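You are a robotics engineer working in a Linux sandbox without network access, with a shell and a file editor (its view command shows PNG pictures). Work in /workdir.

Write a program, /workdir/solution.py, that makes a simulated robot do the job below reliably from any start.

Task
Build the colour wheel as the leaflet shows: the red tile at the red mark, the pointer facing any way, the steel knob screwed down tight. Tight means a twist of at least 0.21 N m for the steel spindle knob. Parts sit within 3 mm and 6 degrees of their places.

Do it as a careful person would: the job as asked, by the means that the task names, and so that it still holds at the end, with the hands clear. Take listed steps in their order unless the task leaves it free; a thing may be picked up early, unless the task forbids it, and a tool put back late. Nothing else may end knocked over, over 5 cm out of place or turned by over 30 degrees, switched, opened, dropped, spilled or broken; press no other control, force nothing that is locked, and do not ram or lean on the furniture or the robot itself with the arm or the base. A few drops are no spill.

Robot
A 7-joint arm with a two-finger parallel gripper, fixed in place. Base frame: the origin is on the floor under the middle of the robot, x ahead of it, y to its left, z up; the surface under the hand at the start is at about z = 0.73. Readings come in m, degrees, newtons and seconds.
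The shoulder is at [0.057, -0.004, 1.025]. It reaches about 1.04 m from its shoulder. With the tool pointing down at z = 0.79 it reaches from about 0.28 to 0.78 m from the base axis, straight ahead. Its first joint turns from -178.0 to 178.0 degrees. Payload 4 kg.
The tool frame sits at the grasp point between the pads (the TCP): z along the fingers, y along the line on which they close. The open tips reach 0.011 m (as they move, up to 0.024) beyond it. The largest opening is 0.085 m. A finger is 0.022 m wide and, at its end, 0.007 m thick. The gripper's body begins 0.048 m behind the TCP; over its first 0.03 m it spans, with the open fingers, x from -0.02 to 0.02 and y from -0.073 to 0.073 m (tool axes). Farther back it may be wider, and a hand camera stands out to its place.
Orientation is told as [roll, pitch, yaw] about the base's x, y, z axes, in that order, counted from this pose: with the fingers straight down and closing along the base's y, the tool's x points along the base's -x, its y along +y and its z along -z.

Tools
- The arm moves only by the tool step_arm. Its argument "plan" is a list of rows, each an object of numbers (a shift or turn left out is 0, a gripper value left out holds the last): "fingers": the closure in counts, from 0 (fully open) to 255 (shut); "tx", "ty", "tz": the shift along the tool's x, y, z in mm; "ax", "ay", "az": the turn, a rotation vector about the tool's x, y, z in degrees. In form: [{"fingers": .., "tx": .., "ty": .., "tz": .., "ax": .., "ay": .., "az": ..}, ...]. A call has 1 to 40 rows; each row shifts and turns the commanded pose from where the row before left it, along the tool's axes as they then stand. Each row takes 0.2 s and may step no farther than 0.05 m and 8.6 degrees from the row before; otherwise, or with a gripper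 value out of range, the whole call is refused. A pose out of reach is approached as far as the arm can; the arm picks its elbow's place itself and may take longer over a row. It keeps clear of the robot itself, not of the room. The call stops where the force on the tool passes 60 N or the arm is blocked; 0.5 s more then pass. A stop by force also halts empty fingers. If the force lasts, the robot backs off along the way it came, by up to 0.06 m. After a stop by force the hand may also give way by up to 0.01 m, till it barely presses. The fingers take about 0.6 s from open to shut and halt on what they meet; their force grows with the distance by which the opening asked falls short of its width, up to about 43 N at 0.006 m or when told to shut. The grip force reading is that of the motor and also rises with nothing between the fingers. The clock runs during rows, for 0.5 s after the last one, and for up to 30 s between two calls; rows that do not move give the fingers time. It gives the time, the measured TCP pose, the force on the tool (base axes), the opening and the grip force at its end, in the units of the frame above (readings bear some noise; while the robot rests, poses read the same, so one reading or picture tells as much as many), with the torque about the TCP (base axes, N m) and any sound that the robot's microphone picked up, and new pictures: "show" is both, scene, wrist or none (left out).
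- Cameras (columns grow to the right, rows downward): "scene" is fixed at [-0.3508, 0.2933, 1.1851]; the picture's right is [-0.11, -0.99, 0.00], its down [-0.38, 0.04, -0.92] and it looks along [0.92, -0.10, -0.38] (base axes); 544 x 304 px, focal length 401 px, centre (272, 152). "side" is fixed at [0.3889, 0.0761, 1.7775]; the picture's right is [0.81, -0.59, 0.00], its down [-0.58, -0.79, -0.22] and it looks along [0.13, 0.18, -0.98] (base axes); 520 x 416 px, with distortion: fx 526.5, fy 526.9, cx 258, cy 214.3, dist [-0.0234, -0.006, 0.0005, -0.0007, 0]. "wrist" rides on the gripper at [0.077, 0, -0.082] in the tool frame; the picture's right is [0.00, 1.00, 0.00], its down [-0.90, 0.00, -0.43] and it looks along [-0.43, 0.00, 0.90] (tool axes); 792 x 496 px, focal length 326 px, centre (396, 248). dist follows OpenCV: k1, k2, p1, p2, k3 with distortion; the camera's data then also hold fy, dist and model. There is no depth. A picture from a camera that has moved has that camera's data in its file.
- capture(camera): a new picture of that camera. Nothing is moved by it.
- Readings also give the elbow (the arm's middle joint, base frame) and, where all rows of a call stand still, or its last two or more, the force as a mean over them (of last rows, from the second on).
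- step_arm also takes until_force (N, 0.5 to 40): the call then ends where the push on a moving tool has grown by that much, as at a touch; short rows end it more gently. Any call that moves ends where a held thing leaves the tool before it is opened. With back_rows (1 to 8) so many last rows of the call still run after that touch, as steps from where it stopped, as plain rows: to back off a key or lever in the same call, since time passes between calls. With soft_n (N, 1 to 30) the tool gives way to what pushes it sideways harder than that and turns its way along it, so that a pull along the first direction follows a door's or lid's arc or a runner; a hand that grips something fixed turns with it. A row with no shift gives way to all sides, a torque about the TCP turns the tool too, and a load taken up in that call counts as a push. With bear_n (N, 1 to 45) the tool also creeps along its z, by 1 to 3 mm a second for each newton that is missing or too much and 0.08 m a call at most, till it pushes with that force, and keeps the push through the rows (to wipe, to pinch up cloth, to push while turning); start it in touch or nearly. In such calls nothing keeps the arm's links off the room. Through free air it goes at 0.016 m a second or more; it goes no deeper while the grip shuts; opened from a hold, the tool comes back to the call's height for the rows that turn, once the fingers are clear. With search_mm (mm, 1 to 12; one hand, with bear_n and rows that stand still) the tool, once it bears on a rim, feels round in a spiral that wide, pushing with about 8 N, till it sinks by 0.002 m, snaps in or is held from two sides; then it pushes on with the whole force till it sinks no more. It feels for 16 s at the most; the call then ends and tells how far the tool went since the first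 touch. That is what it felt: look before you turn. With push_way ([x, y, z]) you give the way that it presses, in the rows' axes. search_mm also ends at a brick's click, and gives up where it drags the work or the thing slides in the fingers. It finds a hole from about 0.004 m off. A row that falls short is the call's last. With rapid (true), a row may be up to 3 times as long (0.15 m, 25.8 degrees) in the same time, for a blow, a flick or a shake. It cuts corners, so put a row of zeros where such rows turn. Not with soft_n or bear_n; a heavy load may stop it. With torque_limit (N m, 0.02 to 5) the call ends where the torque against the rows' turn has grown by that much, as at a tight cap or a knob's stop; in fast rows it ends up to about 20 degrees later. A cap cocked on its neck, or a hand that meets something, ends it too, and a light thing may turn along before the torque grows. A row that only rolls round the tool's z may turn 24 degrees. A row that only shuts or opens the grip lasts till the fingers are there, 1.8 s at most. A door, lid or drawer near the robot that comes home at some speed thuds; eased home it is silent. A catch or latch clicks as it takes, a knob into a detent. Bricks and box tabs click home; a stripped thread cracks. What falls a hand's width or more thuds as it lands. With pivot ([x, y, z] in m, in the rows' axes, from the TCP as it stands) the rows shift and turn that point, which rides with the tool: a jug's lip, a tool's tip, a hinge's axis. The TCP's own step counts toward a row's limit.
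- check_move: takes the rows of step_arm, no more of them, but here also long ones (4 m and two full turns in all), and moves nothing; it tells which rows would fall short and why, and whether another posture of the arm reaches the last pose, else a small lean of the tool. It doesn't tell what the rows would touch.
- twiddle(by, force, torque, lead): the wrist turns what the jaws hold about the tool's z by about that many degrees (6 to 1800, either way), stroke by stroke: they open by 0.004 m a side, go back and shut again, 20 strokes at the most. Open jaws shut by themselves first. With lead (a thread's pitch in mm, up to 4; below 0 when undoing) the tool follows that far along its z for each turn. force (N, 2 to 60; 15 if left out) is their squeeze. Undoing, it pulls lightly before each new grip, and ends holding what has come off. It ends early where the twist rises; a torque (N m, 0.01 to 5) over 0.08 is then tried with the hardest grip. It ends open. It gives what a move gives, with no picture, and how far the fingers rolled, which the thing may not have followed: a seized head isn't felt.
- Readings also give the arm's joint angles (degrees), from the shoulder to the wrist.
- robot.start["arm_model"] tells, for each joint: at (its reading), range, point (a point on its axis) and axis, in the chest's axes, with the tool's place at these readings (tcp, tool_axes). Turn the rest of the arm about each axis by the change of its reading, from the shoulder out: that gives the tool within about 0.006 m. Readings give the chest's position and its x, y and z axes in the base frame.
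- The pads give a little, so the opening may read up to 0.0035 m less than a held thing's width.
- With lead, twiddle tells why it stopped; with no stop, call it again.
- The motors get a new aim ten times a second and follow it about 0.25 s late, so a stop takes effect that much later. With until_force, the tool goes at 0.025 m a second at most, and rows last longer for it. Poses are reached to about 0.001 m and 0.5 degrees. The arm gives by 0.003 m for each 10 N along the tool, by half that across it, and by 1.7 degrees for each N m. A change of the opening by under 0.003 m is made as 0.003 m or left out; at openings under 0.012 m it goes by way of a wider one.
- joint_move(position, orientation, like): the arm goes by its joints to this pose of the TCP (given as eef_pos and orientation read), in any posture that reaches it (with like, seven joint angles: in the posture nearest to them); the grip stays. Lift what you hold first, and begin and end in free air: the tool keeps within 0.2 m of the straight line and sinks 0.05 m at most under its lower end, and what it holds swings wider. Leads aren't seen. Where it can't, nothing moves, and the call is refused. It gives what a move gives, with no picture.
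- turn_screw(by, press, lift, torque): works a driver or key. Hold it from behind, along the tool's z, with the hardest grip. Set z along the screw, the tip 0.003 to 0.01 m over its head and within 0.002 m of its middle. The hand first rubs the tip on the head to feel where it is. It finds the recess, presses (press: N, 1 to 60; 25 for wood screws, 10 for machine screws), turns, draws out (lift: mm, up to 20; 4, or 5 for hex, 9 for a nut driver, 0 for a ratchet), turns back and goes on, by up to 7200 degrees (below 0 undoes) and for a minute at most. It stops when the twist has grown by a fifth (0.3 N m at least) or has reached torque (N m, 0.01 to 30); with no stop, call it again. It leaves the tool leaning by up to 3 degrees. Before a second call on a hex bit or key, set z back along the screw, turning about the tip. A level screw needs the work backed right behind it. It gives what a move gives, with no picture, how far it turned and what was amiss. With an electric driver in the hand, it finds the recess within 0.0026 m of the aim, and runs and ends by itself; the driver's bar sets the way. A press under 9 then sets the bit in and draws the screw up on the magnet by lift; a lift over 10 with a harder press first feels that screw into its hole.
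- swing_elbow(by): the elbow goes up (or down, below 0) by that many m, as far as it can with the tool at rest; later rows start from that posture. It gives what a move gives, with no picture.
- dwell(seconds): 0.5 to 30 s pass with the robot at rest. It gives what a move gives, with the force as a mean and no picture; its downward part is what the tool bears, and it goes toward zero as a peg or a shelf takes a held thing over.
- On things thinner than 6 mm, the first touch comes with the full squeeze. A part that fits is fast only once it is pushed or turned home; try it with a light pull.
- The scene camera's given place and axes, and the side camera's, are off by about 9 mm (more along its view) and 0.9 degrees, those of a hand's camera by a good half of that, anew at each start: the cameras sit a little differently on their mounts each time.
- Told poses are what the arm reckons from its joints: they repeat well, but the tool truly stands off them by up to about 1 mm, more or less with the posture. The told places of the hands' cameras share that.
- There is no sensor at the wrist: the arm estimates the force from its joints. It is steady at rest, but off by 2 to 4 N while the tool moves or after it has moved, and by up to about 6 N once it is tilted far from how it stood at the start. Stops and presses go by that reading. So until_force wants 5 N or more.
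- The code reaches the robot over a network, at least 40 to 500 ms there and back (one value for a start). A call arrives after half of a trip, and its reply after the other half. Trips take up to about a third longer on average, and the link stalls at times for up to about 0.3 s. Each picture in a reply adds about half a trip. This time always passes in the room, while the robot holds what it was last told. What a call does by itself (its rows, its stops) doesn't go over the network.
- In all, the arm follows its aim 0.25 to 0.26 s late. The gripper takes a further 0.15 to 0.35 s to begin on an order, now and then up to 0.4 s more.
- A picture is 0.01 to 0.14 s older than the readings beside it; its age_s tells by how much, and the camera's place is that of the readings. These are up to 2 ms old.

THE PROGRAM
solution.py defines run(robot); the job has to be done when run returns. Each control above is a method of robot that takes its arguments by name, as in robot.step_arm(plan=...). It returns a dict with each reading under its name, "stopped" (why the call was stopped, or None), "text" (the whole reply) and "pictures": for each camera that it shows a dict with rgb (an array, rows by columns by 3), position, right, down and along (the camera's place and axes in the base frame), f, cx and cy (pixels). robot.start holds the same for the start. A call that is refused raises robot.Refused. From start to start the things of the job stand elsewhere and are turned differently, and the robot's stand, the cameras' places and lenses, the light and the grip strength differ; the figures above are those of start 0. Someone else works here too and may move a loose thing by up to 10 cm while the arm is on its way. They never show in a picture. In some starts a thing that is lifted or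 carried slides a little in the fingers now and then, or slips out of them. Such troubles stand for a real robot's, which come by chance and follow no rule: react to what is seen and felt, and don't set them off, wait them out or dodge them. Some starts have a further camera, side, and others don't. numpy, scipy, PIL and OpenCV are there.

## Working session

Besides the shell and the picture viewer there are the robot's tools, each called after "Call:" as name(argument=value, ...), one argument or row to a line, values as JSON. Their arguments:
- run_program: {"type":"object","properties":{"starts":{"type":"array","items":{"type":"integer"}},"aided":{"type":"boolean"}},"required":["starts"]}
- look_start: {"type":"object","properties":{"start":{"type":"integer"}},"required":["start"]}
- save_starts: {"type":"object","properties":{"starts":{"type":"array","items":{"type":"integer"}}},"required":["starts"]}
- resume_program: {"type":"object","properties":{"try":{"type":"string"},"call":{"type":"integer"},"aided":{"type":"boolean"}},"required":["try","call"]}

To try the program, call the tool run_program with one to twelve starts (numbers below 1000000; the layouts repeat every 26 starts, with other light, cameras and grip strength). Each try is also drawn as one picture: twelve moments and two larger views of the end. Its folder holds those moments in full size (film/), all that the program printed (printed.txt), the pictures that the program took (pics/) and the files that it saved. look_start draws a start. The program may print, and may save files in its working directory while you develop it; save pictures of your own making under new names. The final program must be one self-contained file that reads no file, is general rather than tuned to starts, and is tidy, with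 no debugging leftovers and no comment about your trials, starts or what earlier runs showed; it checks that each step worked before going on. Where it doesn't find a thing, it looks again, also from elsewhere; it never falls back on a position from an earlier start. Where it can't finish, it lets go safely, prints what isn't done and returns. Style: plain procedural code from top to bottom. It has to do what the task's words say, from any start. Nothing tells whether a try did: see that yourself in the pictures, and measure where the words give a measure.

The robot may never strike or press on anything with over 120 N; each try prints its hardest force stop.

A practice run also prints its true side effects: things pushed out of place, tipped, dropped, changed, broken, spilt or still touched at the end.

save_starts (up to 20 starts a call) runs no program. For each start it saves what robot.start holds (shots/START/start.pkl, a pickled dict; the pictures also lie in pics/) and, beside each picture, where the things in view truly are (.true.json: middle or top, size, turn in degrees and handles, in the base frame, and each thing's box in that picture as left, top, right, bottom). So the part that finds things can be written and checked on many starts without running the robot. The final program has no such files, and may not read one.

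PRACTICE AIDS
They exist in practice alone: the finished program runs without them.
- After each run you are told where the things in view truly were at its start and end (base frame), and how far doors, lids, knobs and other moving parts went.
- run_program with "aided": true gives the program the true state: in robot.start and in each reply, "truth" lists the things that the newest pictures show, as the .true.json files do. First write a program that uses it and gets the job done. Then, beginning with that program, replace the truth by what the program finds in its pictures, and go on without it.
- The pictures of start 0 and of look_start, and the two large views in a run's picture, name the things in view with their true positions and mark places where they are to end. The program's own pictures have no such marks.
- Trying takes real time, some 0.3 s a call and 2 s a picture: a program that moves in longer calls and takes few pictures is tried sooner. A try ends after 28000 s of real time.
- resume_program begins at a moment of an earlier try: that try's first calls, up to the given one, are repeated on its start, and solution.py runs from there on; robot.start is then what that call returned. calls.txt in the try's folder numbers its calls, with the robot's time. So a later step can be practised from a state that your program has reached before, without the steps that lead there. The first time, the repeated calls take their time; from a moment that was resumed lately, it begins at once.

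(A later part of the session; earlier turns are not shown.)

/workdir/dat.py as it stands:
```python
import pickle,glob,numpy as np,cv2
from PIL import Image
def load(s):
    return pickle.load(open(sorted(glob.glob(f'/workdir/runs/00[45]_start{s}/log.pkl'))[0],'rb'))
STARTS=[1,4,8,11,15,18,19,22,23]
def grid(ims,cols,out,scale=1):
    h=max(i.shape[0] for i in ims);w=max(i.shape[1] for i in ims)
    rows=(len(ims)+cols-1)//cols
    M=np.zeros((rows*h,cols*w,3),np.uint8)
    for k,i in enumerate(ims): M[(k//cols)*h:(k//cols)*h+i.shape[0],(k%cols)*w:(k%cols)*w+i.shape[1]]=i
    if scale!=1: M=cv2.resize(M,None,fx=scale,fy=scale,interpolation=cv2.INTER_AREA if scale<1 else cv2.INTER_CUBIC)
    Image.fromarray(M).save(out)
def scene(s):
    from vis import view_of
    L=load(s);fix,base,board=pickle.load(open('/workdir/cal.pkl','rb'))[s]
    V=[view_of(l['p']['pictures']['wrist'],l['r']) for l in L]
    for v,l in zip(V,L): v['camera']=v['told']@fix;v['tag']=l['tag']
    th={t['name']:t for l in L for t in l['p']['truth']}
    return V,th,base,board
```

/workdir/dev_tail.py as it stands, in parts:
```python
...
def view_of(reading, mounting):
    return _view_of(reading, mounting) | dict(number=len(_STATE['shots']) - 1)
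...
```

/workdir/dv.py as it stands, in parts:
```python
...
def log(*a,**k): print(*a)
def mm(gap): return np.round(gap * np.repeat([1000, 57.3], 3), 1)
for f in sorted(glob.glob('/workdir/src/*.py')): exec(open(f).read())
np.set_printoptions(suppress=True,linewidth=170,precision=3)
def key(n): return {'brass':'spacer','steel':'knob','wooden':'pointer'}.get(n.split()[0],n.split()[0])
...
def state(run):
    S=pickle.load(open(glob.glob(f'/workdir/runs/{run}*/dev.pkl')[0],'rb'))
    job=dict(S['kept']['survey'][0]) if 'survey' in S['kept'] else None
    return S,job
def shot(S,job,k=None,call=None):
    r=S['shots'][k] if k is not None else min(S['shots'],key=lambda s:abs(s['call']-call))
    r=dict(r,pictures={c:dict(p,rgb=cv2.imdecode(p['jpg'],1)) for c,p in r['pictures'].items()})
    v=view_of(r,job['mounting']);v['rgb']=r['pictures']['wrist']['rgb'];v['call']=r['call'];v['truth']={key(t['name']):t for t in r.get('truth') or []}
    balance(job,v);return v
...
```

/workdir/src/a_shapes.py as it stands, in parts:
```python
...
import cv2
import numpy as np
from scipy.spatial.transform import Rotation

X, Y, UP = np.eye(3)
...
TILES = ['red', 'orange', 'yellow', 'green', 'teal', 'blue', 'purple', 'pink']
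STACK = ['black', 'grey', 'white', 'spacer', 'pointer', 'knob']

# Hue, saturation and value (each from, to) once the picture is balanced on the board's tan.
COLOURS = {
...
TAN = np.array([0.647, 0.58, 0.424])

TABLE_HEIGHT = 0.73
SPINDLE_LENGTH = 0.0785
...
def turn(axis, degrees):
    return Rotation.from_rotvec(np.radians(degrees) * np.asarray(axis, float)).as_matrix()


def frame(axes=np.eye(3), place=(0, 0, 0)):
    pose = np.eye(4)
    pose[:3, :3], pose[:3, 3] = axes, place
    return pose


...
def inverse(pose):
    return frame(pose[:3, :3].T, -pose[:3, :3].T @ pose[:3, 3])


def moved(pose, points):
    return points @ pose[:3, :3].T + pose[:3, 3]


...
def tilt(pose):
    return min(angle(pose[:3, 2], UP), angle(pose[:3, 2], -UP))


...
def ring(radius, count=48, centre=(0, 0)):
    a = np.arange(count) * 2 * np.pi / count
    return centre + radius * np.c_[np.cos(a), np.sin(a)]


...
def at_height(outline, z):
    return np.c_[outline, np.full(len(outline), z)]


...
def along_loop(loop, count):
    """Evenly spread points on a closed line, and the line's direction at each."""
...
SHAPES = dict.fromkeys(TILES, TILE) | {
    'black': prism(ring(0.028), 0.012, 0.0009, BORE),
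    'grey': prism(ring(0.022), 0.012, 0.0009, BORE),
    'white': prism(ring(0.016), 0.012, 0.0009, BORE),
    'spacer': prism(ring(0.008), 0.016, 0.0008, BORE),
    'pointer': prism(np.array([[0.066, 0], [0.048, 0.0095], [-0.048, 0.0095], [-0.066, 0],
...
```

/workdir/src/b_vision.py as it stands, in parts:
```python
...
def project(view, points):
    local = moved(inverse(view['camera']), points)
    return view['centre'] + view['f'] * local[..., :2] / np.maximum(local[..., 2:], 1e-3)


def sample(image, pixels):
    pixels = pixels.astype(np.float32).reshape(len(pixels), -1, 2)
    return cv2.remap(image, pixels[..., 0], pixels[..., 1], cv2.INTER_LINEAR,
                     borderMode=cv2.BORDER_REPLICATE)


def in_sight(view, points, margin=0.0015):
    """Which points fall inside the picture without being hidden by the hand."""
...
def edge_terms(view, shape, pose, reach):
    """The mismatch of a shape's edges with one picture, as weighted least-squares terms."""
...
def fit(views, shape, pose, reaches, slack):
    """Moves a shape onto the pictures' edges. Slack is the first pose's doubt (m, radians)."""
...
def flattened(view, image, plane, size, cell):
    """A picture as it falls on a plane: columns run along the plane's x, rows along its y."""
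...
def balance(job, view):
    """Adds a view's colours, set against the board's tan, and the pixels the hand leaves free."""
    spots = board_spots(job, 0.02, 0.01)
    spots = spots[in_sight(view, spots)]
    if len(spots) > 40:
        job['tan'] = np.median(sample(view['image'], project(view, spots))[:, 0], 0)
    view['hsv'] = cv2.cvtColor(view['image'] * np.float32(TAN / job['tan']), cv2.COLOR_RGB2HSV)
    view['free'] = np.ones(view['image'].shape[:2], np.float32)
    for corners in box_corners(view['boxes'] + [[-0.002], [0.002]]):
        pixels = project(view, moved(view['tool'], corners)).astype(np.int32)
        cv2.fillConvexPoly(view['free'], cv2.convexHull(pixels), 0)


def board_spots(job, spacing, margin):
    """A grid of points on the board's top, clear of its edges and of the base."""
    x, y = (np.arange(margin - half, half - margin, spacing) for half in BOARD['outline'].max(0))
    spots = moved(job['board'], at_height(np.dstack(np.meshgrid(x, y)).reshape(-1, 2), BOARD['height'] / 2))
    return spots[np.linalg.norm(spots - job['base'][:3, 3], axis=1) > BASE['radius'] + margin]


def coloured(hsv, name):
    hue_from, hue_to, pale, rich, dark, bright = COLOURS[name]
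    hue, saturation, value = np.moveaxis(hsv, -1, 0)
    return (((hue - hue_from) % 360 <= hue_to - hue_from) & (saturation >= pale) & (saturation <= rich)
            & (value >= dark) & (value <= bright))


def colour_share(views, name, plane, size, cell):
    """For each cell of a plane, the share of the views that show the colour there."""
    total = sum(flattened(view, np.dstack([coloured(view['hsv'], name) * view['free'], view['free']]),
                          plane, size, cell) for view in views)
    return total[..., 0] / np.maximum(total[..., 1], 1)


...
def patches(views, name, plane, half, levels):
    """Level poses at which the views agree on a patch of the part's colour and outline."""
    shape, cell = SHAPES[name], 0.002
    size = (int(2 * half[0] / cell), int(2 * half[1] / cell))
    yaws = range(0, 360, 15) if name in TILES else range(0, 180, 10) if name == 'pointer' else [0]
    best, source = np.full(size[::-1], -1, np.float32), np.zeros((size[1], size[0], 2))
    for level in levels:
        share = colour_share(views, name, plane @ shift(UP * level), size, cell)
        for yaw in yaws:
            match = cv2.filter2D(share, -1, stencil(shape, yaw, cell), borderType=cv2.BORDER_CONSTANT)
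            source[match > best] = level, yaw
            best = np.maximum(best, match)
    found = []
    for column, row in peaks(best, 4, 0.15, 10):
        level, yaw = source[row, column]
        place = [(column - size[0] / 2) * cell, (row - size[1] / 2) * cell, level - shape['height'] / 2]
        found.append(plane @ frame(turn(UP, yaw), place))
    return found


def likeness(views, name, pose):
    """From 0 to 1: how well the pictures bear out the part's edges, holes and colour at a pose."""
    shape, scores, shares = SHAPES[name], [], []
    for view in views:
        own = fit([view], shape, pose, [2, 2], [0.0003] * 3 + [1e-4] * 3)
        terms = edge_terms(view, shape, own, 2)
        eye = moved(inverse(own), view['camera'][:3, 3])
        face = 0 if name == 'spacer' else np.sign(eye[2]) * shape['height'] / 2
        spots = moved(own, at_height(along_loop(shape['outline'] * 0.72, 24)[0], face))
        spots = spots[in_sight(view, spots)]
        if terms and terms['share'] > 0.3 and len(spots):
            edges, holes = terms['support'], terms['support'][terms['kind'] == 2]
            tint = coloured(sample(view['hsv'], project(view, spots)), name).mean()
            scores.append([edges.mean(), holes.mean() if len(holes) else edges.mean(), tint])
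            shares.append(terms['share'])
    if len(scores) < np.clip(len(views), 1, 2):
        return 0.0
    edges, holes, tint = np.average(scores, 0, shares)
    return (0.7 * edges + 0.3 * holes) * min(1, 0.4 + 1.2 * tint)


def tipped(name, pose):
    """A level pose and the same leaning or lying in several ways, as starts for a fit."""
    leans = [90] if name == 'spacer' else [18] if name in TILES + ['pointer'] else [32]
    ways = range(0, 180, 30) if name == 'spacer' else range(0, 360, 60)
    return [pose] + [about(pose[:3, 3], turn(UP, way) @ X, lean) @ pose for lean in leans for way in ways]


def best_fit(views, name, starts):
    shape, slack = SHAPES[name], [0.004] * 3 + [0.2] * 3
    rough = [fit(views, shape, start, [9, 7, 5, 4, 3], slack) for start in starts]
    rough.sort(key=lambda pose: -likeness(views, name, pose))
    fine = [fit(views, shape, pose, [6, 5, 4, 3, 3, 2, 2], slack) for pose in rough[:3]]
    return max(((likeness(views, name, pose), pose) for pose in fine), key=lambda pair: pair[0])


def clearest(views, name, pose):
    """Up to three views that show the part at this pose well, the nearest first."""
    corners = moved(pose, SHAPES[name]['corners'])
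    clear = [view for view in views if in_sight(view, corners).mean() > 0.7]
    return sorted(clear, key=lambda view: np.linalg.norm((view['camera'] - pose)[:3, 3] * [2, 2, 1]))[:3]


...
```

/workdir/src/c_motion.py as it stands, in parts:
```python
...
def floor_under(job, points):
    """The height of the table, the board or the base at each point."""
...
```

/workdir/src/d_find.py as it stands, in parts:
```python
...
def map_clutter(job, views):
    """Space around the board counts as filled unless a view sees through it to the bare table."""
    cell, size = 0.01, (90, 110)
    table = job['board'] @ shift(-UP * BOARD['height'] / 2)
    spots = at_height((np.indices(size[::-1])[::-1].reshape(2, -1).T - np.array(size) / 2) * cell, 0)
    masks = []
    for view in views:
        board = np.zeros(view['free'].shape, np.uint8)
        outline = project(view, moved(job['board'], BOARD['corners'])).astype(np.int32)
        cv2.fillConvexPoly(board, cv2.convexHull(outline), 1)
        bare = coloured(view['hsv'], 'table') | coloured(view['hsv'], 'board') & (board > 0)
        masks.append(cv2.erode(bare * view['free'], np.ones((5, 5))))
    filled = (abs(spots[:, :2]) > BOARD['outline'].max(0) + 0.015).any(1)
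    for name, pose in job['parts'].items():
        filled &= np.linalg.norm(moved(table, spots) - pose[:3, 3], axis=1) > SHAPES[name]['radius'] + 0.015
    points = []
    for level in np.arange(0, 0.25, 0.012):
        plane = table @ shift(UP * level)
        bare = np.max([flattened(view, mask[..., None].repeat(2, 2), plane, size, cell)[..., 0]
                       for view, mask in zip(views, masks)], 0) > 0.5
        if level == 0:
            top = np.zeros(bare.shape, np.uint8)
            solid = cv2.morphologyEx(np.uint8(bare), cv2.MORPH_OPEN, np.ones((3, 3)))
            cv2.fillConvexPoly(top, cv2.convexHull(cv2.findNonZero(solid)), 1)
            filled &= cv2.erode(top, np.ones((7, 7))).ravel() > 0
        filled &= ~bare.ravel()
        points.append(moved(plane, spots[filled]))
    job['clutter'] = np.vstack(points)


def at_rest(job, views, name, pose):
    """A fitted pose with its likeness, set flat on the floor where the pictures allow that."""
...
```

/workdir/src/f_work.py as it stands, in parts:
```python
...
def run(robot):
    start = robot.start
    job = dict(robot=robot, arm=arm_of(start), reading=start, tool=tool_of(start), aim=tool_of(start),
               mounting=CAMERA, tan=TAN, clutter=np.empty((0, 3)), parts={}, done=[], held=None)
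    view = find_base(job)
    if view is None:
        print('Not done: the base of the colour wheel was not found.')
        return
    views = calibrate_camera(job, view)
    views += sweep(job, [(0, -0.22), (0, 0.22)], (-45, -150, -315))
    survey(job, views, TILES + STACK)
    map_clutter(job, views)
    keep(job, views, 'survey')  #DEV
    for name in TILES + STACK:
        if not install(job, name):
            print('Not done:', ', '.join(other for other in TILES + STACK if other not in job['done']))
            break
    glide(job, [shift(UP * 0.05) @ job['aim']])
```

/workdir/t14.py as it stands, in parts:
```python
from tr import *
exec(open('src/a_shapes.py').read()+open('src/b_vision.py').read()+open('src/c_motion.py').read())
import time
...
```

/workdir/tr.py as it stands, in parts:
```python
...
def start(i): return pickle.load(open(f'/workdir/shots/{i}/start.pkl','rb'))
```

View /workdir/v/a.png

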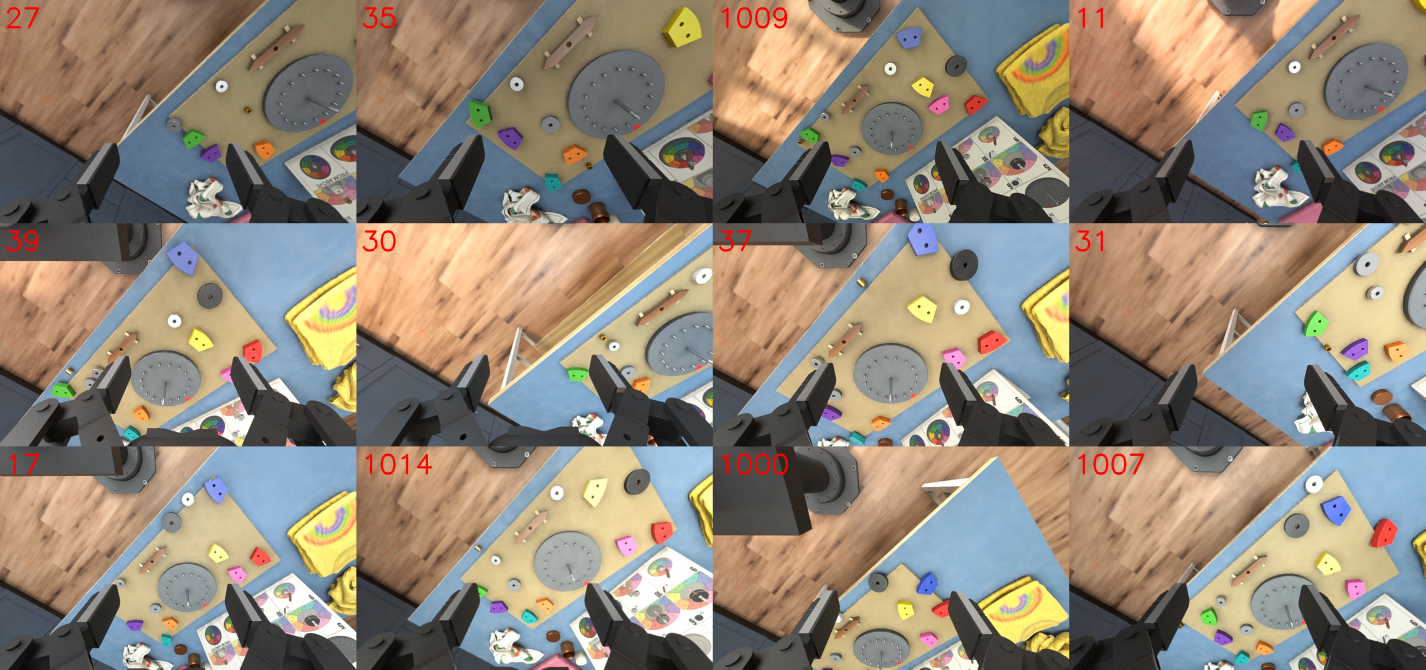

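```bash
cd /workdir; cat > sets.py <<'E'
from dv import *
import dat
def sets(which=None):
    """survey views of each data set, with job and truth"""
    C=pickle.load(open('/workdir/cal2.pkl','rb'))
    for s in dat.STARTS:
        if which and str(s) not in which: continue
        job=dict(C[s],tan=TAN*255,parts={},clutter=np.empty((0,3)),done=[],held=None);V=[];T={}
        for l in dat.load(s):
            v=view_of(dict(l['r'],pictures=l['p']['pictures']),job['mounting']);v['rgb']=l['p']['pictures']['wrist']['rgb'];v['call']=s
            balance(job,v);v['tan']=job['tan'];V.append(v);T.update({key(t['name']):t for t in l['p']['truth']})
        yield str(s),job,V,T
    for d in sorted(glob.glob('/workdir/runs/*/dev.pkl')):
        r=d.split('/')[-2]
        if which and r not in which: continue
        S,job=state(r+'/')if False else state(r)
        if job is None: continue
        if r.startswith('007'): job.update(C[7])
        V=[];T={}
        for k in S['kept']['survey'][1]:
            v=shot(S,job,k=k);v['tan']=job['tan'];V.append(v)
            for n,t in v['truth'].items(): T.setdefault(n,t)
        if T: yield r,dict(job,parts={}),V,T
E
sed -i "s#glob.glob(f'/workdir/runs/{run}\*/dev.pkl')\[0\]#sorted(glob.glob(f'/workdir/runs/{run}/dev.pkl')+glob.glob(f'/workdir/runs/{run}*/dev.pkl'),key=len)[0]#" dv.py
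cat > t32.py <<'E'
from sets import *
D=[]
for r,job,V,T in sets():
    for v in V:
        for n in TILES+STACK:
            t=T.get(n)
            if not t or (t['tilt']>3 and n!='spacer'): continue
            sh=SHAPES[n];P=frame(turn(UP,t['yaw']),t['centre'])
            if n=='pointer': pts=at_height(np.array([[x,y] for x in (-.04,-.03,-.02,.02,.03,.04) for y in (-.003,.003)]),.0045)
            elif n=='spacer': pts=at_height(ring(.003,12),0)
            elif n in TILES: pts=at_height(along_loop(sh['outline']*.72,24)[0],.008)
            else: pts=at_height(ring(sh['radius']*.66,16),sh['height']/2)
            pts=moved(P,pts)
            if in_sight(v,pts,.004).all() and np.linalg.norm(v['camera'][:3,3]-P[:3,3])<.45:
                D.append((r,n,np.median(sample(v['image'],project(v,pts))[:,0],0),v['tan']))
        for n,pts in (('board',board_spots(job,.06,.01)),('table',moved(job['board'],at_height(np.array([[-.185,y] for y in np.arange(-.3,.31,.1)]+[[x,y] for x in (-.15,-.05) for y in (-.35,.35)]),-.0045))),('base',moved(job['base'],at_height(ring(.04,5),.0078)))):
            for c in sample(v['image'],project(v,pts[in_sight(v,pts,.004)]))[:,0] if in_sight(v,pts,.004).any() else []: D.append((r,n,c,v['tan']))
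pickle.dump(D,open('col.pkl','wb'));print(len(D))
E
python t32.py; cat > t33.py <<'E'
from dv import *
D=pickle.load(open('col.pkl','rb'));G=2.2
Sx=np.exp(np.linspace(np.log(.15),np.log(3),60));W=np.r_[np.linspace(-.04,0,5)[:-1],np.linspace(0,.8,60)**2]
for n in TILES+STACK+['board','table','base']:
    P=np.array([d[2] for d in D if d[1]==n]);T=np.array([d[3] for d in D if d[1]==n]);g=T/TAN
    B=P/g;ok=(P.max(1)<245);A=np.median(B[ok],0) if ok.sum()>5 else np.median(B,0)
    for it in range(6):
        M=np.maximum(A**G*Sx[:,None,None]+W[None,:,None],1e-5).reshape(-1,3)**(1/G)
        pr=(np.log(Sx)[:,None]**2*20+np.abs(W)[None]*20).ravel()
        E=[np.minimum(M*gi,255)-p for p,gi in zip(P,g)];k=np.array([((e**2).sum(1)+pr).argmin() for e in E]);e=np.array([e[i] for e,i in zip(E,k)])
        A=A-np.array([np.median((e/g)[P[:,c]<245,c]) if (P[:,c]<245).sum()>5 else 0 for c in range(3)])
    s,w=Sx[k//len(W)],W[k%len(W)]
    print(f'{n:8}',len(P),A.round(2),'s',np.percentile(s,[2,50,98]).round(2),'w',np.percentile(w,[2,50,90,98]).round(2),'res',np.percentile(np.linalg.norm(e,axis=1),[50,90,98]).round(0))
E
python t33.py
```

```text
10179
red      67 [0.87 0.26 0.22] s [0.76 1.03 1.47] w [-0.01  0.    0.02  0.1 ] res [2. 3. 4.]
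orange   97 [0.96 0.55 0.23] s [0.72 1.03 1.28] w [-0.02  0.01  0.11  0.16] res [2. 6. 7.]
yellow   85 [0.98 0.9  0.33] s [0.75 1.03 1.2 ] w [-0.04  0.    0.09  0.2 ] res [ 2.  6. 15.]
green    57 [0.35 0.69 0.25] s [0.62 0.98 1.2 ] w [-0.02  0.    0.04  0.12] res [ 2.  5. 13.]
teal     35 [0.17 0.64 0.6 ] s [0.64 0.98 1.35] w [-0.01  0.    0.02  0.05] res [3. 5. 7.]
blue     30 [0.3  0.39 0.73] s [0.6  0.98 1.22] w [-0.03  0.01  0.11  0.15] res [2. 3. 4.]
purple   87 [0.46 0.28 0.62] s [0.6  0.98 1.2 ] w [-0.01  0.    0.03  0.06] res [2. 5. 8.]
pink     107 [0.95 0.46 0.7 ] s [0.67 0.98 1.2 ] w [-0.04  0.01  0.08  0.14] res [1. 4. 8.]
black    50 [0.3  0.3  0.29] s [0.84 0.98 1.41] w [-0.03  0.    0.03  0.07] res [ 1.  3. 10.]
grey     108 [0.57 0.57 0.55] s [0.76 0.98 1.32] w [-0.04  0.    0.05  0.08] res [2. 5. 8.]
white    77 [0.99 1.   0.95] s [0.5  0.98 1.11] w [-0.03  0.    0.06  0.27] res [1. 4. 6.]
spacer   119 [0.44 0.33 0.08] s [0.15 0.98 3.  ] w [0.   0.   0.02 0.06] res [ 4. 10. 17.]
pointer  101 [0.59 0.43 0.31] s [0.69 0.98 1.2 ] w [-0.03  0.    0.05  0.11] res [2. 4. 4.]
knob     93 [0.69 0.68 0.65] s [0.45 0.98 1.82] w [-0.04  0.02  0.32  0.62] res [ 2.  9. 18.]
board    7032 [0.64 0.58 0.42] s [0.15 0.98 1.4 ] w [-0.04  0.    0.03  0.21] res [ 2. 42. 90.]
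table    1184 [0.43 0.54 0.61] s [0.15 0.98 1.33] w [-0.04  0.01  0.05  0.15] res [ 2.  4. 75.]
base     850 [0.47 0.49 0.48] s [0.56 0.93 1.33] w [-0.04  0.    0.05  0.13] res [ 2.  6. 10.]
```

```bash
cd /workdir; cat > ed.py <<'E'
def sub(f,a,b):
    f='/workdir/src/'+{'a':'a_shapes','b':'b_vision','c':'c_motion','d':'d_find','e':'e_plan','f':'f_work'}[f]+'.py'
    s=open(f).read();assert s.count(a)==1,(f,a,s.count(a));open(f,'w').write(s.replace(a,b))
def fn(f,name,new):
    """replace a whole top-level function"""
    import re
    f='/workdir/src/'+{'a':'a_shapes','b':'b_vision','c':'c_motion','d':'d_find','e':'e_plan','f':'f_work'}[f]+'.py'
    s=open(f).read();m=re.search(r'^def '+name+r'\(.*?(?=^def |^# ---|^[A-Z_]+ = |\Z)',s,re.S|re.M);assert m,name
    open(f,'w').write(s[:m.start()]+(new.strip('\n')+'\n\n\n' if new else '')+s[m.end():])
E
python - <<'E'
from ed import *
s=open('src/a_shapes.py').read();a=s.index('# Hue, saturation');b=s.index('TABLE_HEIGHT')
s=s[:a]+'''# Red, green and blue of each surface in even light, where the board's tan is the reference.
COLOURS = {
    'red': (0.87, 0.26, 0.22), 'orange': (0.96, 0.55, 0.23), 'yellow': (0.98, 0.9, 0.33),
    'green': (0.35, 0.69, 0.25), 'teal': (0.17, 0.64, 0.6), 'blue': (0.24, 0.35, 0.72),
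    'purple': (0.46, 0.28, 0.62), 'pink': (0.95, 0.46, 0.7), 'black': (0.3, 0.3, 0.29),
    'grey': (0.57, 0.57, 0.55), 'white': (0.99, 1.0, 0.95), 'spacer': (0.44, 0.33, 0.08),
    'pointer': (0.59, 0.43, 0.31), 'knob': (0.69, 0.68, 0.65),
    'table': (0.43, 0.54, 0.61), 'board': (0.645, 0.58, 0.422)}
# The least and the most light on a surface, and the most glare that it throws back.
LIGHT = dict.fromkeys(COLOURS, (0.45, 1.6, 0.22)) | {
    'black': (0.45, 1.6, 0.1), 'grey': (0.45, 1.5, 0.1), 'white': (0.55, 1.6, 0.1),
    'spacer': (0.1, 7, 0.03), 'pointer': (0.45, 1.5, 0.12), 'knob': (0.25, 3, 0.1),
    'table': (0.4, 1.5, 0.12), 'board': (0.4, 1.5, 0.08)}

'''+s[b:]
s=s.replace("import numpy as np\n","import numpy as np\nfrom scipy.ndimage import distance_transform_edt\n")
open('src/a_shapes.py','w').write(s)
sub('b','''        job['tan'] = np.median(sample(view['image'], project(view, spots))[:, 0], 0)
    view['hsv'] = cv2.cvtColor(view['image'] * np.float32(TAN / job['tan']), cv2.COLOR_RGB2HSV)
''','''        job['gain'] = np.median(sample(view['image'], project(view, spots))[:, 0], 0) / COLOURS['board']
    view['gain'], view['palettes'] = job['gain'], {}
''')
sub('b',"Adds a view's colours, set against the board's tan, and the pixels the hand leaves free.","Adds a view's exposure, judged by the board's tan, and the pixels that the hand leaves free.")
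fn('b','coloured','''
def coloured(view, name, colours):
    """Which colours the surface can have in this view, given shade, glare and overexposure."""
    if name not in view['palettes']:
        least, most, glare = LIGHT[name]
        light = np.power(COLOURS[name], 2.2) * np.geomspace(least, most, 80)[:, None, None]
        light = np.maximum(0.9 * light + np.linspace(-0.01, glare, 40)[:, None], light - 0.02).clip(0)
        cells = np.minimum(light ** (1 / 2.2) * view['gain'], 255).reshape(-1, 3) / 5
        empty = np.ones((52, 52, 52), bool)
        empty[tuple(cells.astype(int).T)] = False
        view['palettes'][name] = distance_transform_edt(empty) < 1.8
    return view['palettes'][name][tuple(np.moveaxis((colours / 5).astype(np.uint8), -1, 0))]


def colour_mask(view, name):
    """Where a view shows the part's colour. What might as well be board or table counts half."""
    if 'bare' not in view:
        view['bare'] = coloured(view, 'board', view['image']) | coloured(view, 'table', view['image'])
    return np.float32(coloured(view, name, view['image']) * (1 - 0.6 * view['bare']))
''')
fn('b','colour_share','''
def colour_share(views, masks, plane, size, cell):
    """For each cell of a plane, the share of the views that show the colour there."""
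    total = sum(flattened(view, mask, plane, size, cell) for view, mask in zip(views, masks))
    return total[..., 0] / np.maximum(total[..., 1], 1)
''')
sub('b','''    for level in levels:
        share = colour_share(views, name, plane''','''    masks = [np.dstack([colour_mask(view, name) * view['free'], view['free']]) for view in views]
    for level in levels:
        share = colour_share(views, masks, plane''')
sub('b',"coloured(sample(view['hsv'], project(view, spots)), name)","coloured(view, name, sample(view['image'], project(view, spots)))")
sub('d',"bare = coloured(view['hsv'], 'table') | coloured(view['hsv'], 'board') & (board > 0)","bare = coloured(view, 'table', view['image']) | coloured(view, 'board', view['image']) & (board > 0)")
sub('f',"tan=TAN,","gain=np.full(3, 255.0),")
sub('b','''        light = np.maximum(0.9 * light + np.linspace(-0.01, glare, 40)[:, None], light - 0.02).clip(0)
''','''        light = np.maximum(light + np.linspace(-0.025, glare, 40)[:, None], light / 3)
''')
E
sed -i "s/tan=TAN\*255/gain=np.full(3,255.)/; s/v\['tan'\]=job\['tan'\];//" sets.py
sed -i "s/    return S,job/    if job is not None: job.setdefault('gain',np.full(3,255.))\n    return S,job/" dv.py
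cat > t34.py <<'E'
from sets import *
ims=[]
for r,job,V,T in sets(['008_start23','008_start0']):
  for v in (V[4],V[11]):
    o=np.zeros_like(v['rgb'])
    for n in ['table','board','knob','spacer','pointer','black','grey','white']+TILES:
        m=coloured(v,n,v['image']) if n in('table','board') else colour_mask(v,n)>.9
        o[m]=np.array(COLOURS[n])*(100 if n in('table','board') else 255) if n!='knob' else (0,255,255)
    ims+=[v['rgb'],o]
grid(ims,2,'v/a.png',.75)
E
python t34.py
```

```text
(no output)
```

View /workdir/v/a.png

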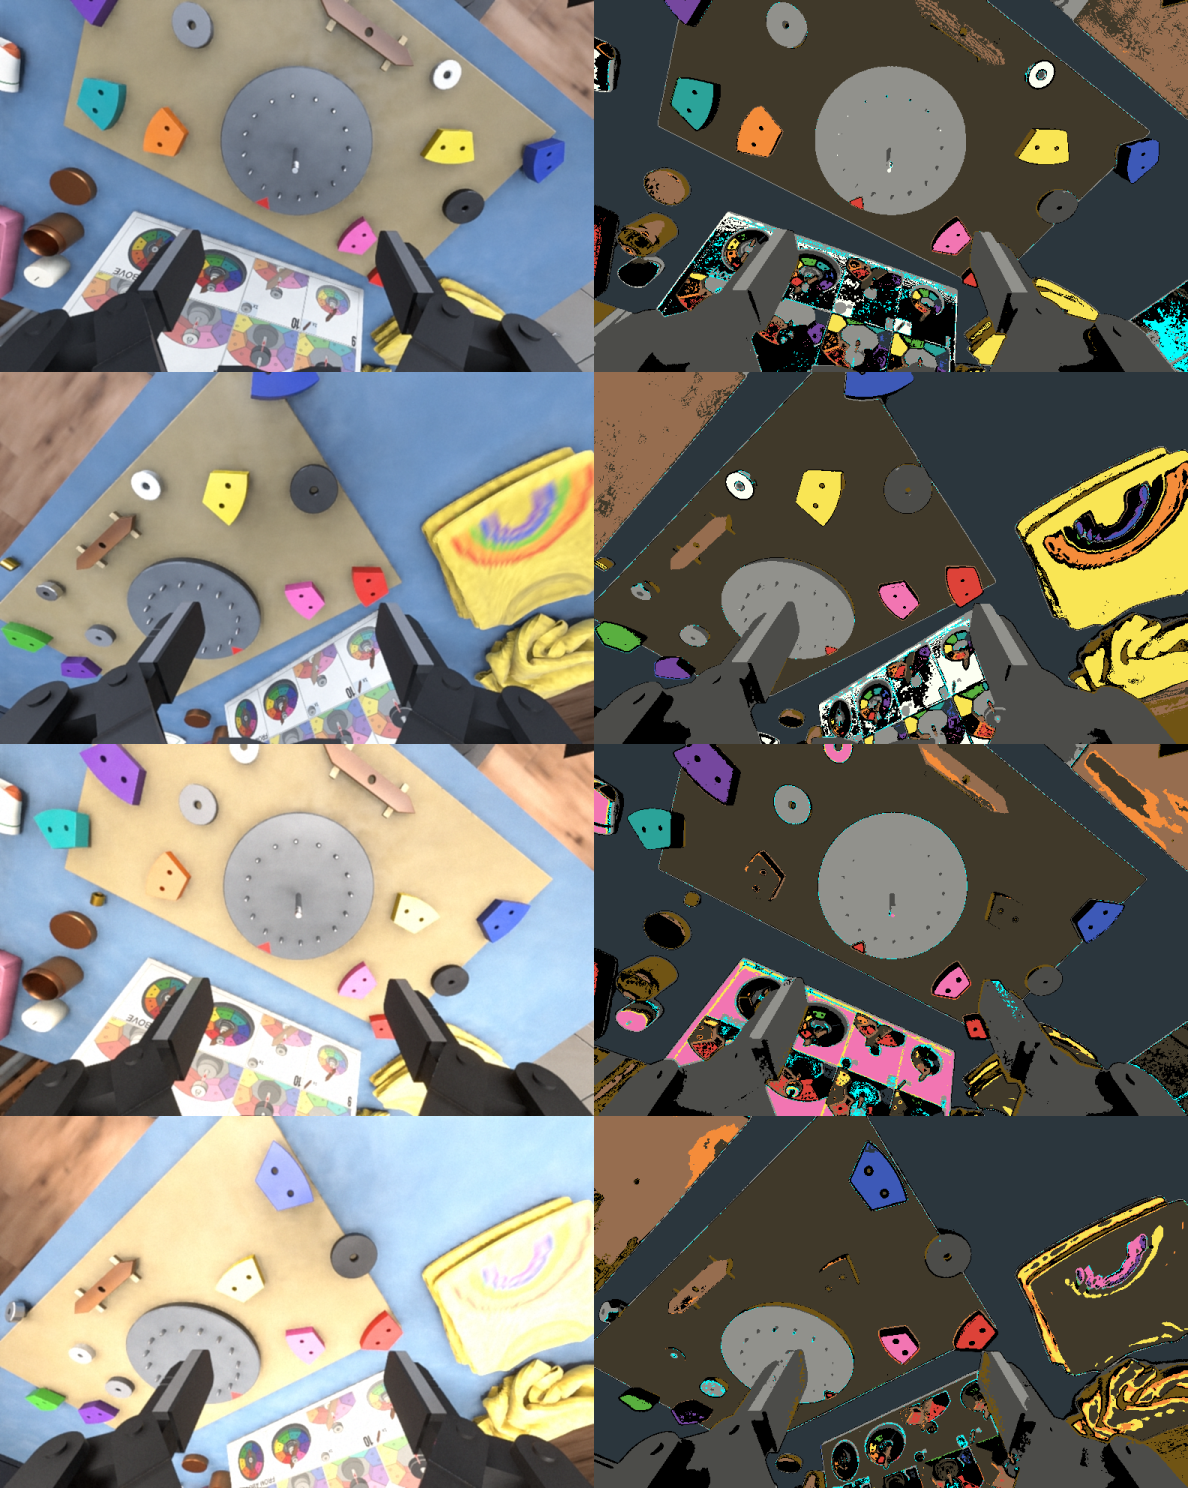

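```bash
cd /workdir; python - <<'E'
from ed import *
s=open('src/a_shapes.py').read();a=s.index('# The least and the most light');b=s.index('TABLE_HEIGHT')
s=s[:a]+'''# How much the light on a surface varies (as a logarithm), and how much glare it tends to show.
SHEEN = dict.fromkeys(COLOURS, (0.3, 0.06)) | {
    'spacer': (1.2, 0.02), 'knob': (0.7, 0.03), 'table': (0.25, 0.03), 'board': (0.22, 0.015)}

'''+s[b:]
s=s.replace("from scipy.ndimage import distance_transform_edt\n","")
open('src/a_shapes.py','w').write(s)
fn('b','coloured','''
def oddness(view, name, colours):
    """How unlikely colours are for a surface in this view, given shade, glare and overexposure."""
    spread, glare = SHEEN[name]
    shade, gloss = (a.reshape(-1, 1) for a in np.meshgrid(np.linspace(-3.6, 2.1, 20), np.arange(-1, 7) * 0.7))
    light = np.power(COLOURS[name], 2.2) * np.exp(spread * shade)
    looks = np.minimum(np.maximum(light + glare * gloss, light / 2) ** (1 / 2.2) * view['gain'], 255)
    colours, looks = np.float32(colours / 7), np.float32(looks / 7)
    rarity = np.float32((looks ** 2).sum(1) + (shade ** 2 + abs(gloss)).ravel())
    return (rarity - 2 * colours @ looks.T).min(-1) + (colours ** 2).sum(-1)
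''')
fn('b','colour_mask','''
def colour_mask(view, name):
    """From 0 to 1 for each pixel: how much more it looks like the part than like board or table."""
    bare = np.minimum(view['board'], view['table']).clip(max=14)
    return (1 / (1 + np.exp((oddness(view, name, view['tones']) - bare).clip(max=60) / 3)))[view['index']]
''')
sub('b',"    view['gain'], view['palettes'] = job['gain'], {}\n","""    codes, index = np.unique(np.int32(view['image'] / 4) @ [4096, 64, 1], return_inverse=True)
    view['tones'] = np.c_[codes // 4096, codes // 64 % 64, codes % 64] * 4 + 2
    view['gain'], view['index'] = job['gain'], index.reshape(view['image'].shape[:2])
    view['board'], view['table'] = (oddness(view, name, view['tones']) for name in ('board', 'table'))
""")
sub('b',"tint = coloured(view, name, sample(view['image'], project(view, spots))).mean()","tint = np.exp(-oddness(view, name, sample(view['image'], project(view, spots))) / 16).mean()")
sub('d',"bare = coloured(view, 'table', view['image']) | coloured(view, 'board', view['image']) & (board > 0)","bare = (view['table'] < 12)[view['index']] | (view['board'] < 12)[view['index']] & (board > 0)")
E
cat > t35.py <<'E'
from sets import *
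def parts_of(views,name,pose):
    shape=SHAPES[name];sc=[];sh=[]
    for view in views:
        own=fit([view],shape,pose,[2,2],[0.0003]*3+[1e-4]*3);terms=edge_terms(view,shape,own,2);eye=moved(inverse(own),view['camera'][:3,3])
        face=0 if name=='spacer' else np.sign(eye[2])*shape['height']/2
        spots=moved(own,at_height(along_loop(shape['outline']*.72,24)[0],face));spots=spots[in_sight(view,spots)]
        if terms and terms['share']>.3 and len(spots):
            e=terms['support'];h=e[terms['kind']==2];c=sample(view['image'],project(view,spots))
            sc.append([e.mean(),h.mean() if len(h) else e.mean(),np.exp(-oddness(view,name,c)/16).mean(),np.median(np.linalg.norm(c-np.median(c,0),axis=-1))]);sh.append(terms['share'])
    return np.average(sc,0,sh) if sc else np.zeros(4)
R=[]
for r,job,V,T in sets(sys.argv[1:]):
    t0=time.time();V=V[:14]
    for n in TILES+STACK:
        if n not in T: continue
        plane=frame(job['board'][:3,:3],job['board'][:3,3])
        G=patches(V,n,plane,(.36,.48),(0.013,0.02,0.036,0.05))
        for k,g in enumerate(G):
            cl=clearest(V,n,g)
            if len(cl)<2: continue
            s,p=best_fit(cl,n,tipped(n,g));cl=clearest(V,n,p);s,p=at_rest(job,cl,n,p)
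            err=np.linalg.norm(p[:3,3]-T[n]['centre']);on=[m for m in TILES+STACK if m in T and np.linalg.norm(p[:3,3]-T[m]['centre'])<.012]
            low=moved(p,SHAPES[n]['corners']);R.append(dict(r=r,n=n,k=k,s=s,err=err,on=on,f=parts_of(cl,n,p),gap=(low[:,2]-floor_under(job,low)).min(),tilt=tilt(p),tt=T[n]['tilt'],at=moved(inverse(job['board']),p[:3,3])))
        C=[c for c in R if c['r']==r and c['n']==n];good=[c for c in C if c['err']<.004];bad=[c for c in C if c['err']>=.004]
        g=max(good,key=lambda c:c['s']) if good else None;b=max(bad,key=lambda c:c['s']) if bad else None
        if g is None or g['s']<.6 or b and b['s']>g['s']-.2 or g['k']>1:
            print(r,n,'good',g and (g['k'],round(g['s'],2),g['f'].round(2),round(g['gap']*1000,1),g['tt']),'bad',b and (round(b['s'],2),b['f'].round(2),b['on'],round(b['gap']*1000),round(b['tilt']),b['at'].round(2)))
    print(r,'time',round(time.time()-t0))
pickle.dump(R,open('cand.pkl','wb'))
E
python t35.py 2>&1 | sed 's/np.float64//g; s/np.float32//g; s/array//g'
```

```text
1 orange good (0, (0.84), ([0.86, 0.81, 0.92, 5.3 ]), (0.0), 0) bad ((0.82), ([0.83, 0.79, 0.5 , 4.43]), ['yellow'], 0, 0, ([0.  , 0.16, 0.01]))
1 knob good (0, (0.63), ([0.65, 0.6 , 0.92, 7.54]), (0.0), 0) bad ((0.54), ([0.49, 0.65, 0.93, 1.06]), ['white'], -5, 17, ([-0.18,  0.15,  0.01]))
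1 time 25
4 spacer good (0, (0.53), ([ 0.53,  0.53,  0.88, 27.68]), (0.0), 0) bad ((0.5), ([ 0.56,  0.67,  0.36, 36.1 ]), [], 0, 18, ([0.35, 0.43, 0.01]))
4 knob good (0, (0.73), ([0.71, 0.77, 0.91, 8.28]), (0.0), 0) bad ((0.56), ([ 0.54,  0.62,  0.68, 18.73]), [], 19, 30, ([ 0.28, -0.  ,  0.02]))
4 time 25
8 spacer good (0, (0.73), ([ 0.76,  0.65,  0.84, 34.04]), (0.0), 0) bad ((0.53), ([ 0.57,  0.51,  0.47, 32.02]), [], 2, 14, ([0.35, 0.42, 0.01]))
8 knob good (1, (0.67), ([0.69, 0.61, 0.89, 6.95]), (0.5), 14) bad ((0.54), ([0.54, 0.52, 0.89, 1.14]), ['white'], 0, 19, ([-0.07,  0.14,  0.01]))
8 time 27
11 spacer good (2, (0.68), ([ 0.7 ,  0.63,  0.78, 46.49]), (0.0), 90) bad ((0.41), ([0.43, 0.41, 0.48, 4.05]), [], 3, 78, ([0.26, 0.02, 0.01]))
11 knob good (1, (0.56), ([0.53, 0.62, 0.82, 5.89]), (0.0), 0) bad ((0.55), ([0.5 , 0.66, 0.82, 3.85]), ['white'], -5, 12, ([0.  , 0.25, 0.01]))
11 time 24
15 orange good (0, (0.83), ([0.84, 0.81, 0.86, 2.95]), (0.1), 0) bad ((0.78), ([0.78, 0.77, 0.59, 4.19]), ['yellow'], 0, 0, ([-0.04,  0.16,  0.01]))
15 spacer good None bad ((0.51), ([ 0.53,  0.45,  0.79, 37.89]), ['spacer'], -10, 14, ([-0.15, -0.18,  0.  ]))
15 knob good (0, (0.57), ([0.57, 0.57, 0.93, 3.16]), (-0.0), 0) bad ((0.58), ([ 0.59,  0.57,  0.51, 16.91]), [], 37, 12, ([0.33, 0.1 , 0.04]))
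15 time 25
18 knob good (0, (0.67), ([0.68, 0.66, 0.94, 5.17]), (0.0), 0) bad ((0.61), ([0.61, 0.62, 0.93, 0.96]), ['white'], -3, 26, ([-0.17,  0.13,  0.01]))
18 time 26
19 grey good (0, (0.7), ([0.69, 0.72, 0.96, 8.04]), (-0.0), 0) bad ((0.52), ([ 0.52,  0.52,  0.66, 54.78]), [], 2, 35, ([ 0.23, -0.39,  0.01]))
19 spacer good (0, (0.66), ([ 0.68,  0.62,  0.83, 37.6 ]), (0.0), 90) bad ((0.55), ([ 0.6 ,  0.57,  0.44, 34.18]), [], 0, 90, ([0.35, 0.43, 0.  ]))
19 knob good (0, (0.57), ([0.55, 0.62, 0.91, 5.36]), (0.0), 0) bad ((0.57), ([0.55, 0.59, 0.87, 0.46]), ['white'], -4, 19, ([-0.18,  0.24,  0.01]))
19 time 25
22 grey good (0, (0.68), ([0.69, 0.65, 0.98, 1.61]), (-0.0), 0) bad ((0.49), ([0.49, 0.49, 0.59, 5.69]), [], -9, 39, ([0.25, 0.26, 0.  ]))
22 white good (0, (0.44), ([ 0.46,  0.4 ,  0.79, 10.66]), (-3.6), 37) bad ((0.41), ([0.42, 0.4 , 0.63, 4.88]), ['knob'], 3, 7, ([-0.13, -0.12,  0.02]))
22 spacer good None bad None
22 knob good (0, (0.61), ([0.57, 0.69, 0.81, 3.94]), (0.0), 0) bad ((0.54), ([ 0.49,  0.67,  0.7 , 25.73]), [], 26, 0, ([0.26, 0.22, 0.03]))
22 time 25
23 orange good (0, (0.84), ([ 0.84,  0.85,  0.81, 14.3 ]), (0.0), 0) bad ((0.74), ([0.76, 0.7 , 0.72, 5.34]), ['yellow'], 0, 0, ([-0.03,  0.15,  0.01]))
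23 yellow good (0, (0.74), ([0.76, 0.7 , 0.82, 5.34]), (0.0), 0) bad ((0.61), ([ 0.61,  0.61,  0.64, 25.38]), [], 26, 26, ([0.34, 0.41, 0.04]))
23 purple good (0, (0.85), ([ 0.85,  0.86,  0.83, 12.61]), (0.0), 0) bad ((0.79), ([0.82, 0.72, 0.65, 2.15]), ['pink'], 0, 0, ([0.11, 0.16, 0.01]))
23 white good (0, (0.59), ([0.65, 0.46, 1.  , 0.54]), (0.0), 0) bad ((0.49), ([ 0.49,  0.49,  0.71, 35.11]), [], 22, 33, ([ 0.14, -0.47,  0.03]))
23 spacer good (2, (0.51), ([ 0.53,  0.48,  0.76, 29.95]), (0.0), 90) bad ((0.49), ([ 0.51,  0.55,  0.45, 19.11]), [], 38, 82, ([0.12, 0.47, 0.04]))
23 knob good (2, (0.55), ([ 0.57,  0.5 ,  0.85, 12.58]), (-2.1), 44) bad ((0.5), ([ 0.48,  0.53,  0.67, 21.57]), [], 26, 0, ([0.28, 0.01, 0.03]))
23 time 24
007_start7 orange good (0, (0.86), ([0.85, 0.89, 0.85, 4.55]), (-0.0), 0) bad ((0.72), ([0.89, 0.95, 0.33, 3.65]), ['yellow'], 0, 0, ([-0.01,  0.18,  0.01]))
007_start7 grey good (0, (0.75), ([0.76, 0.75, 0.94, 5.8 ]), (-0.0), 0) bad ((0.6), ([ 0.6 ,  0.6 ,  0.75, 15.06]), [], 32, 33, ([ 0.34, -0.11,  0.04]))
007_start7 knob good (0, (0.7), ([0.66, 0.79, 0.95, 3.03]), (-0.0), 0) bad ((0.62), ([0.54, 0.82, 0.94, 0.45]), ['white'], -6, 20, ([-0.13,  0.13,  0.01]))
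007_start7 time 23
008_start0 white good (0, (0.62), ([0.65, 0.56, 1.  , 0.53]), (-0.0), 0) bad ((0.5), ([0.5 , 0.5 , 0.9 , 2.39]), [], 24, 26, ([ 0.28, -0.36,  0.03]))
008_start0 spacer good None bad None
008_start0 knob good (0, (0.63), ([0.64, 0.61, 0.88, 5.49]), (-0.0), 0) bad ((0.51), ([0.46, 0.61, 0.91, 0.68]), ['white'], -7, 0, ([-0.14,  0.11,  0.01]))
008_start0 time 21
008_start23 orange good None bad ((0.77), ([0.8 , 0.69, 0.78, 6.46]), ['yellow'], 0, 0, ([-0.03,  0.15,  0.01]))
008_start23 purple good (0, (0.83), ([0.86, 0.77, 0.72, 7.72]), (-0.0), 0) bad ((0.81), ([0.83, 0.78, 0.76, 1.5 ]), ['pink'], 0, 0, ([0.11, 0.16, 0.01]))
008_start23 white good (0, (0.61), ([0.67, 0.47, 0.96, 0.94]), (0.0), 0) bad ((0.52), ([ 0.52,  0.52,  0.61, 16.09]), [], -3, 35, ([ 0.2 , -0.43,  0.01]))
008_start23 knob good (3, (0.67), ([0.67, 0.68, 0.89, 8.03]), (-3.7), 44) bad ((0.53), ([ 0.52,  0.57,  0.56, 20.02]), [], 22, 6, ([0.28, 0.01, 0.03]))
008_start23 time 20
008_start4 knob good (0, (0.67), ([0.64, 0.74, 0.86, 8.77]), (-0.0), 0) bad ((0.6), ([0.61, 0.59, 0.88, 1.33]), ['white'], -3, 18, ([-0.13,  0.1 ,  0.01]))
008_start4 time 23
008_start8 teal good None bad ((0.59), ([0.56, 0.66, 0.94, 2.76]), ['teal'], -5, 16, ([ 0.15, -0.3 ,  0.01]))
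008_start8 grey good (0, (0.39), ([0.4 , 0.35, 0.9 , 5.01]), (-5.1), 20) bad None
008_start8 knob good (1, (0.66), ([0.69, 0.58, 0.86, 6.21]), (-0.3), 14) bad ((0.58), ([0.53, 0.69, 0.89, 0.84]), ['white'], -3, 12, ([-0.07,  0.14,  0.01]))
008_start8 time 23
008_start9 white good (0, (0.68), ([0.69, 0.67, 0.97, 1.38]), (-0.0), 0) bad ((0.5), ([ 0.5 ,  0.5 ,  0.72, 27.89]), [], 5, 37, ([ 0.21, -0.46,  0.01]))
008_start9 knob good (0, (0.66), ([0.63, 0.75, 0.92, 3.29]), (0.0), 0) bad ((0.6), ([0.56, 0.69, 0.88, 1.54]), ['white'], -6, 12, ([-0.15,  0.11,  0.01]))
008_start9 time 23
```

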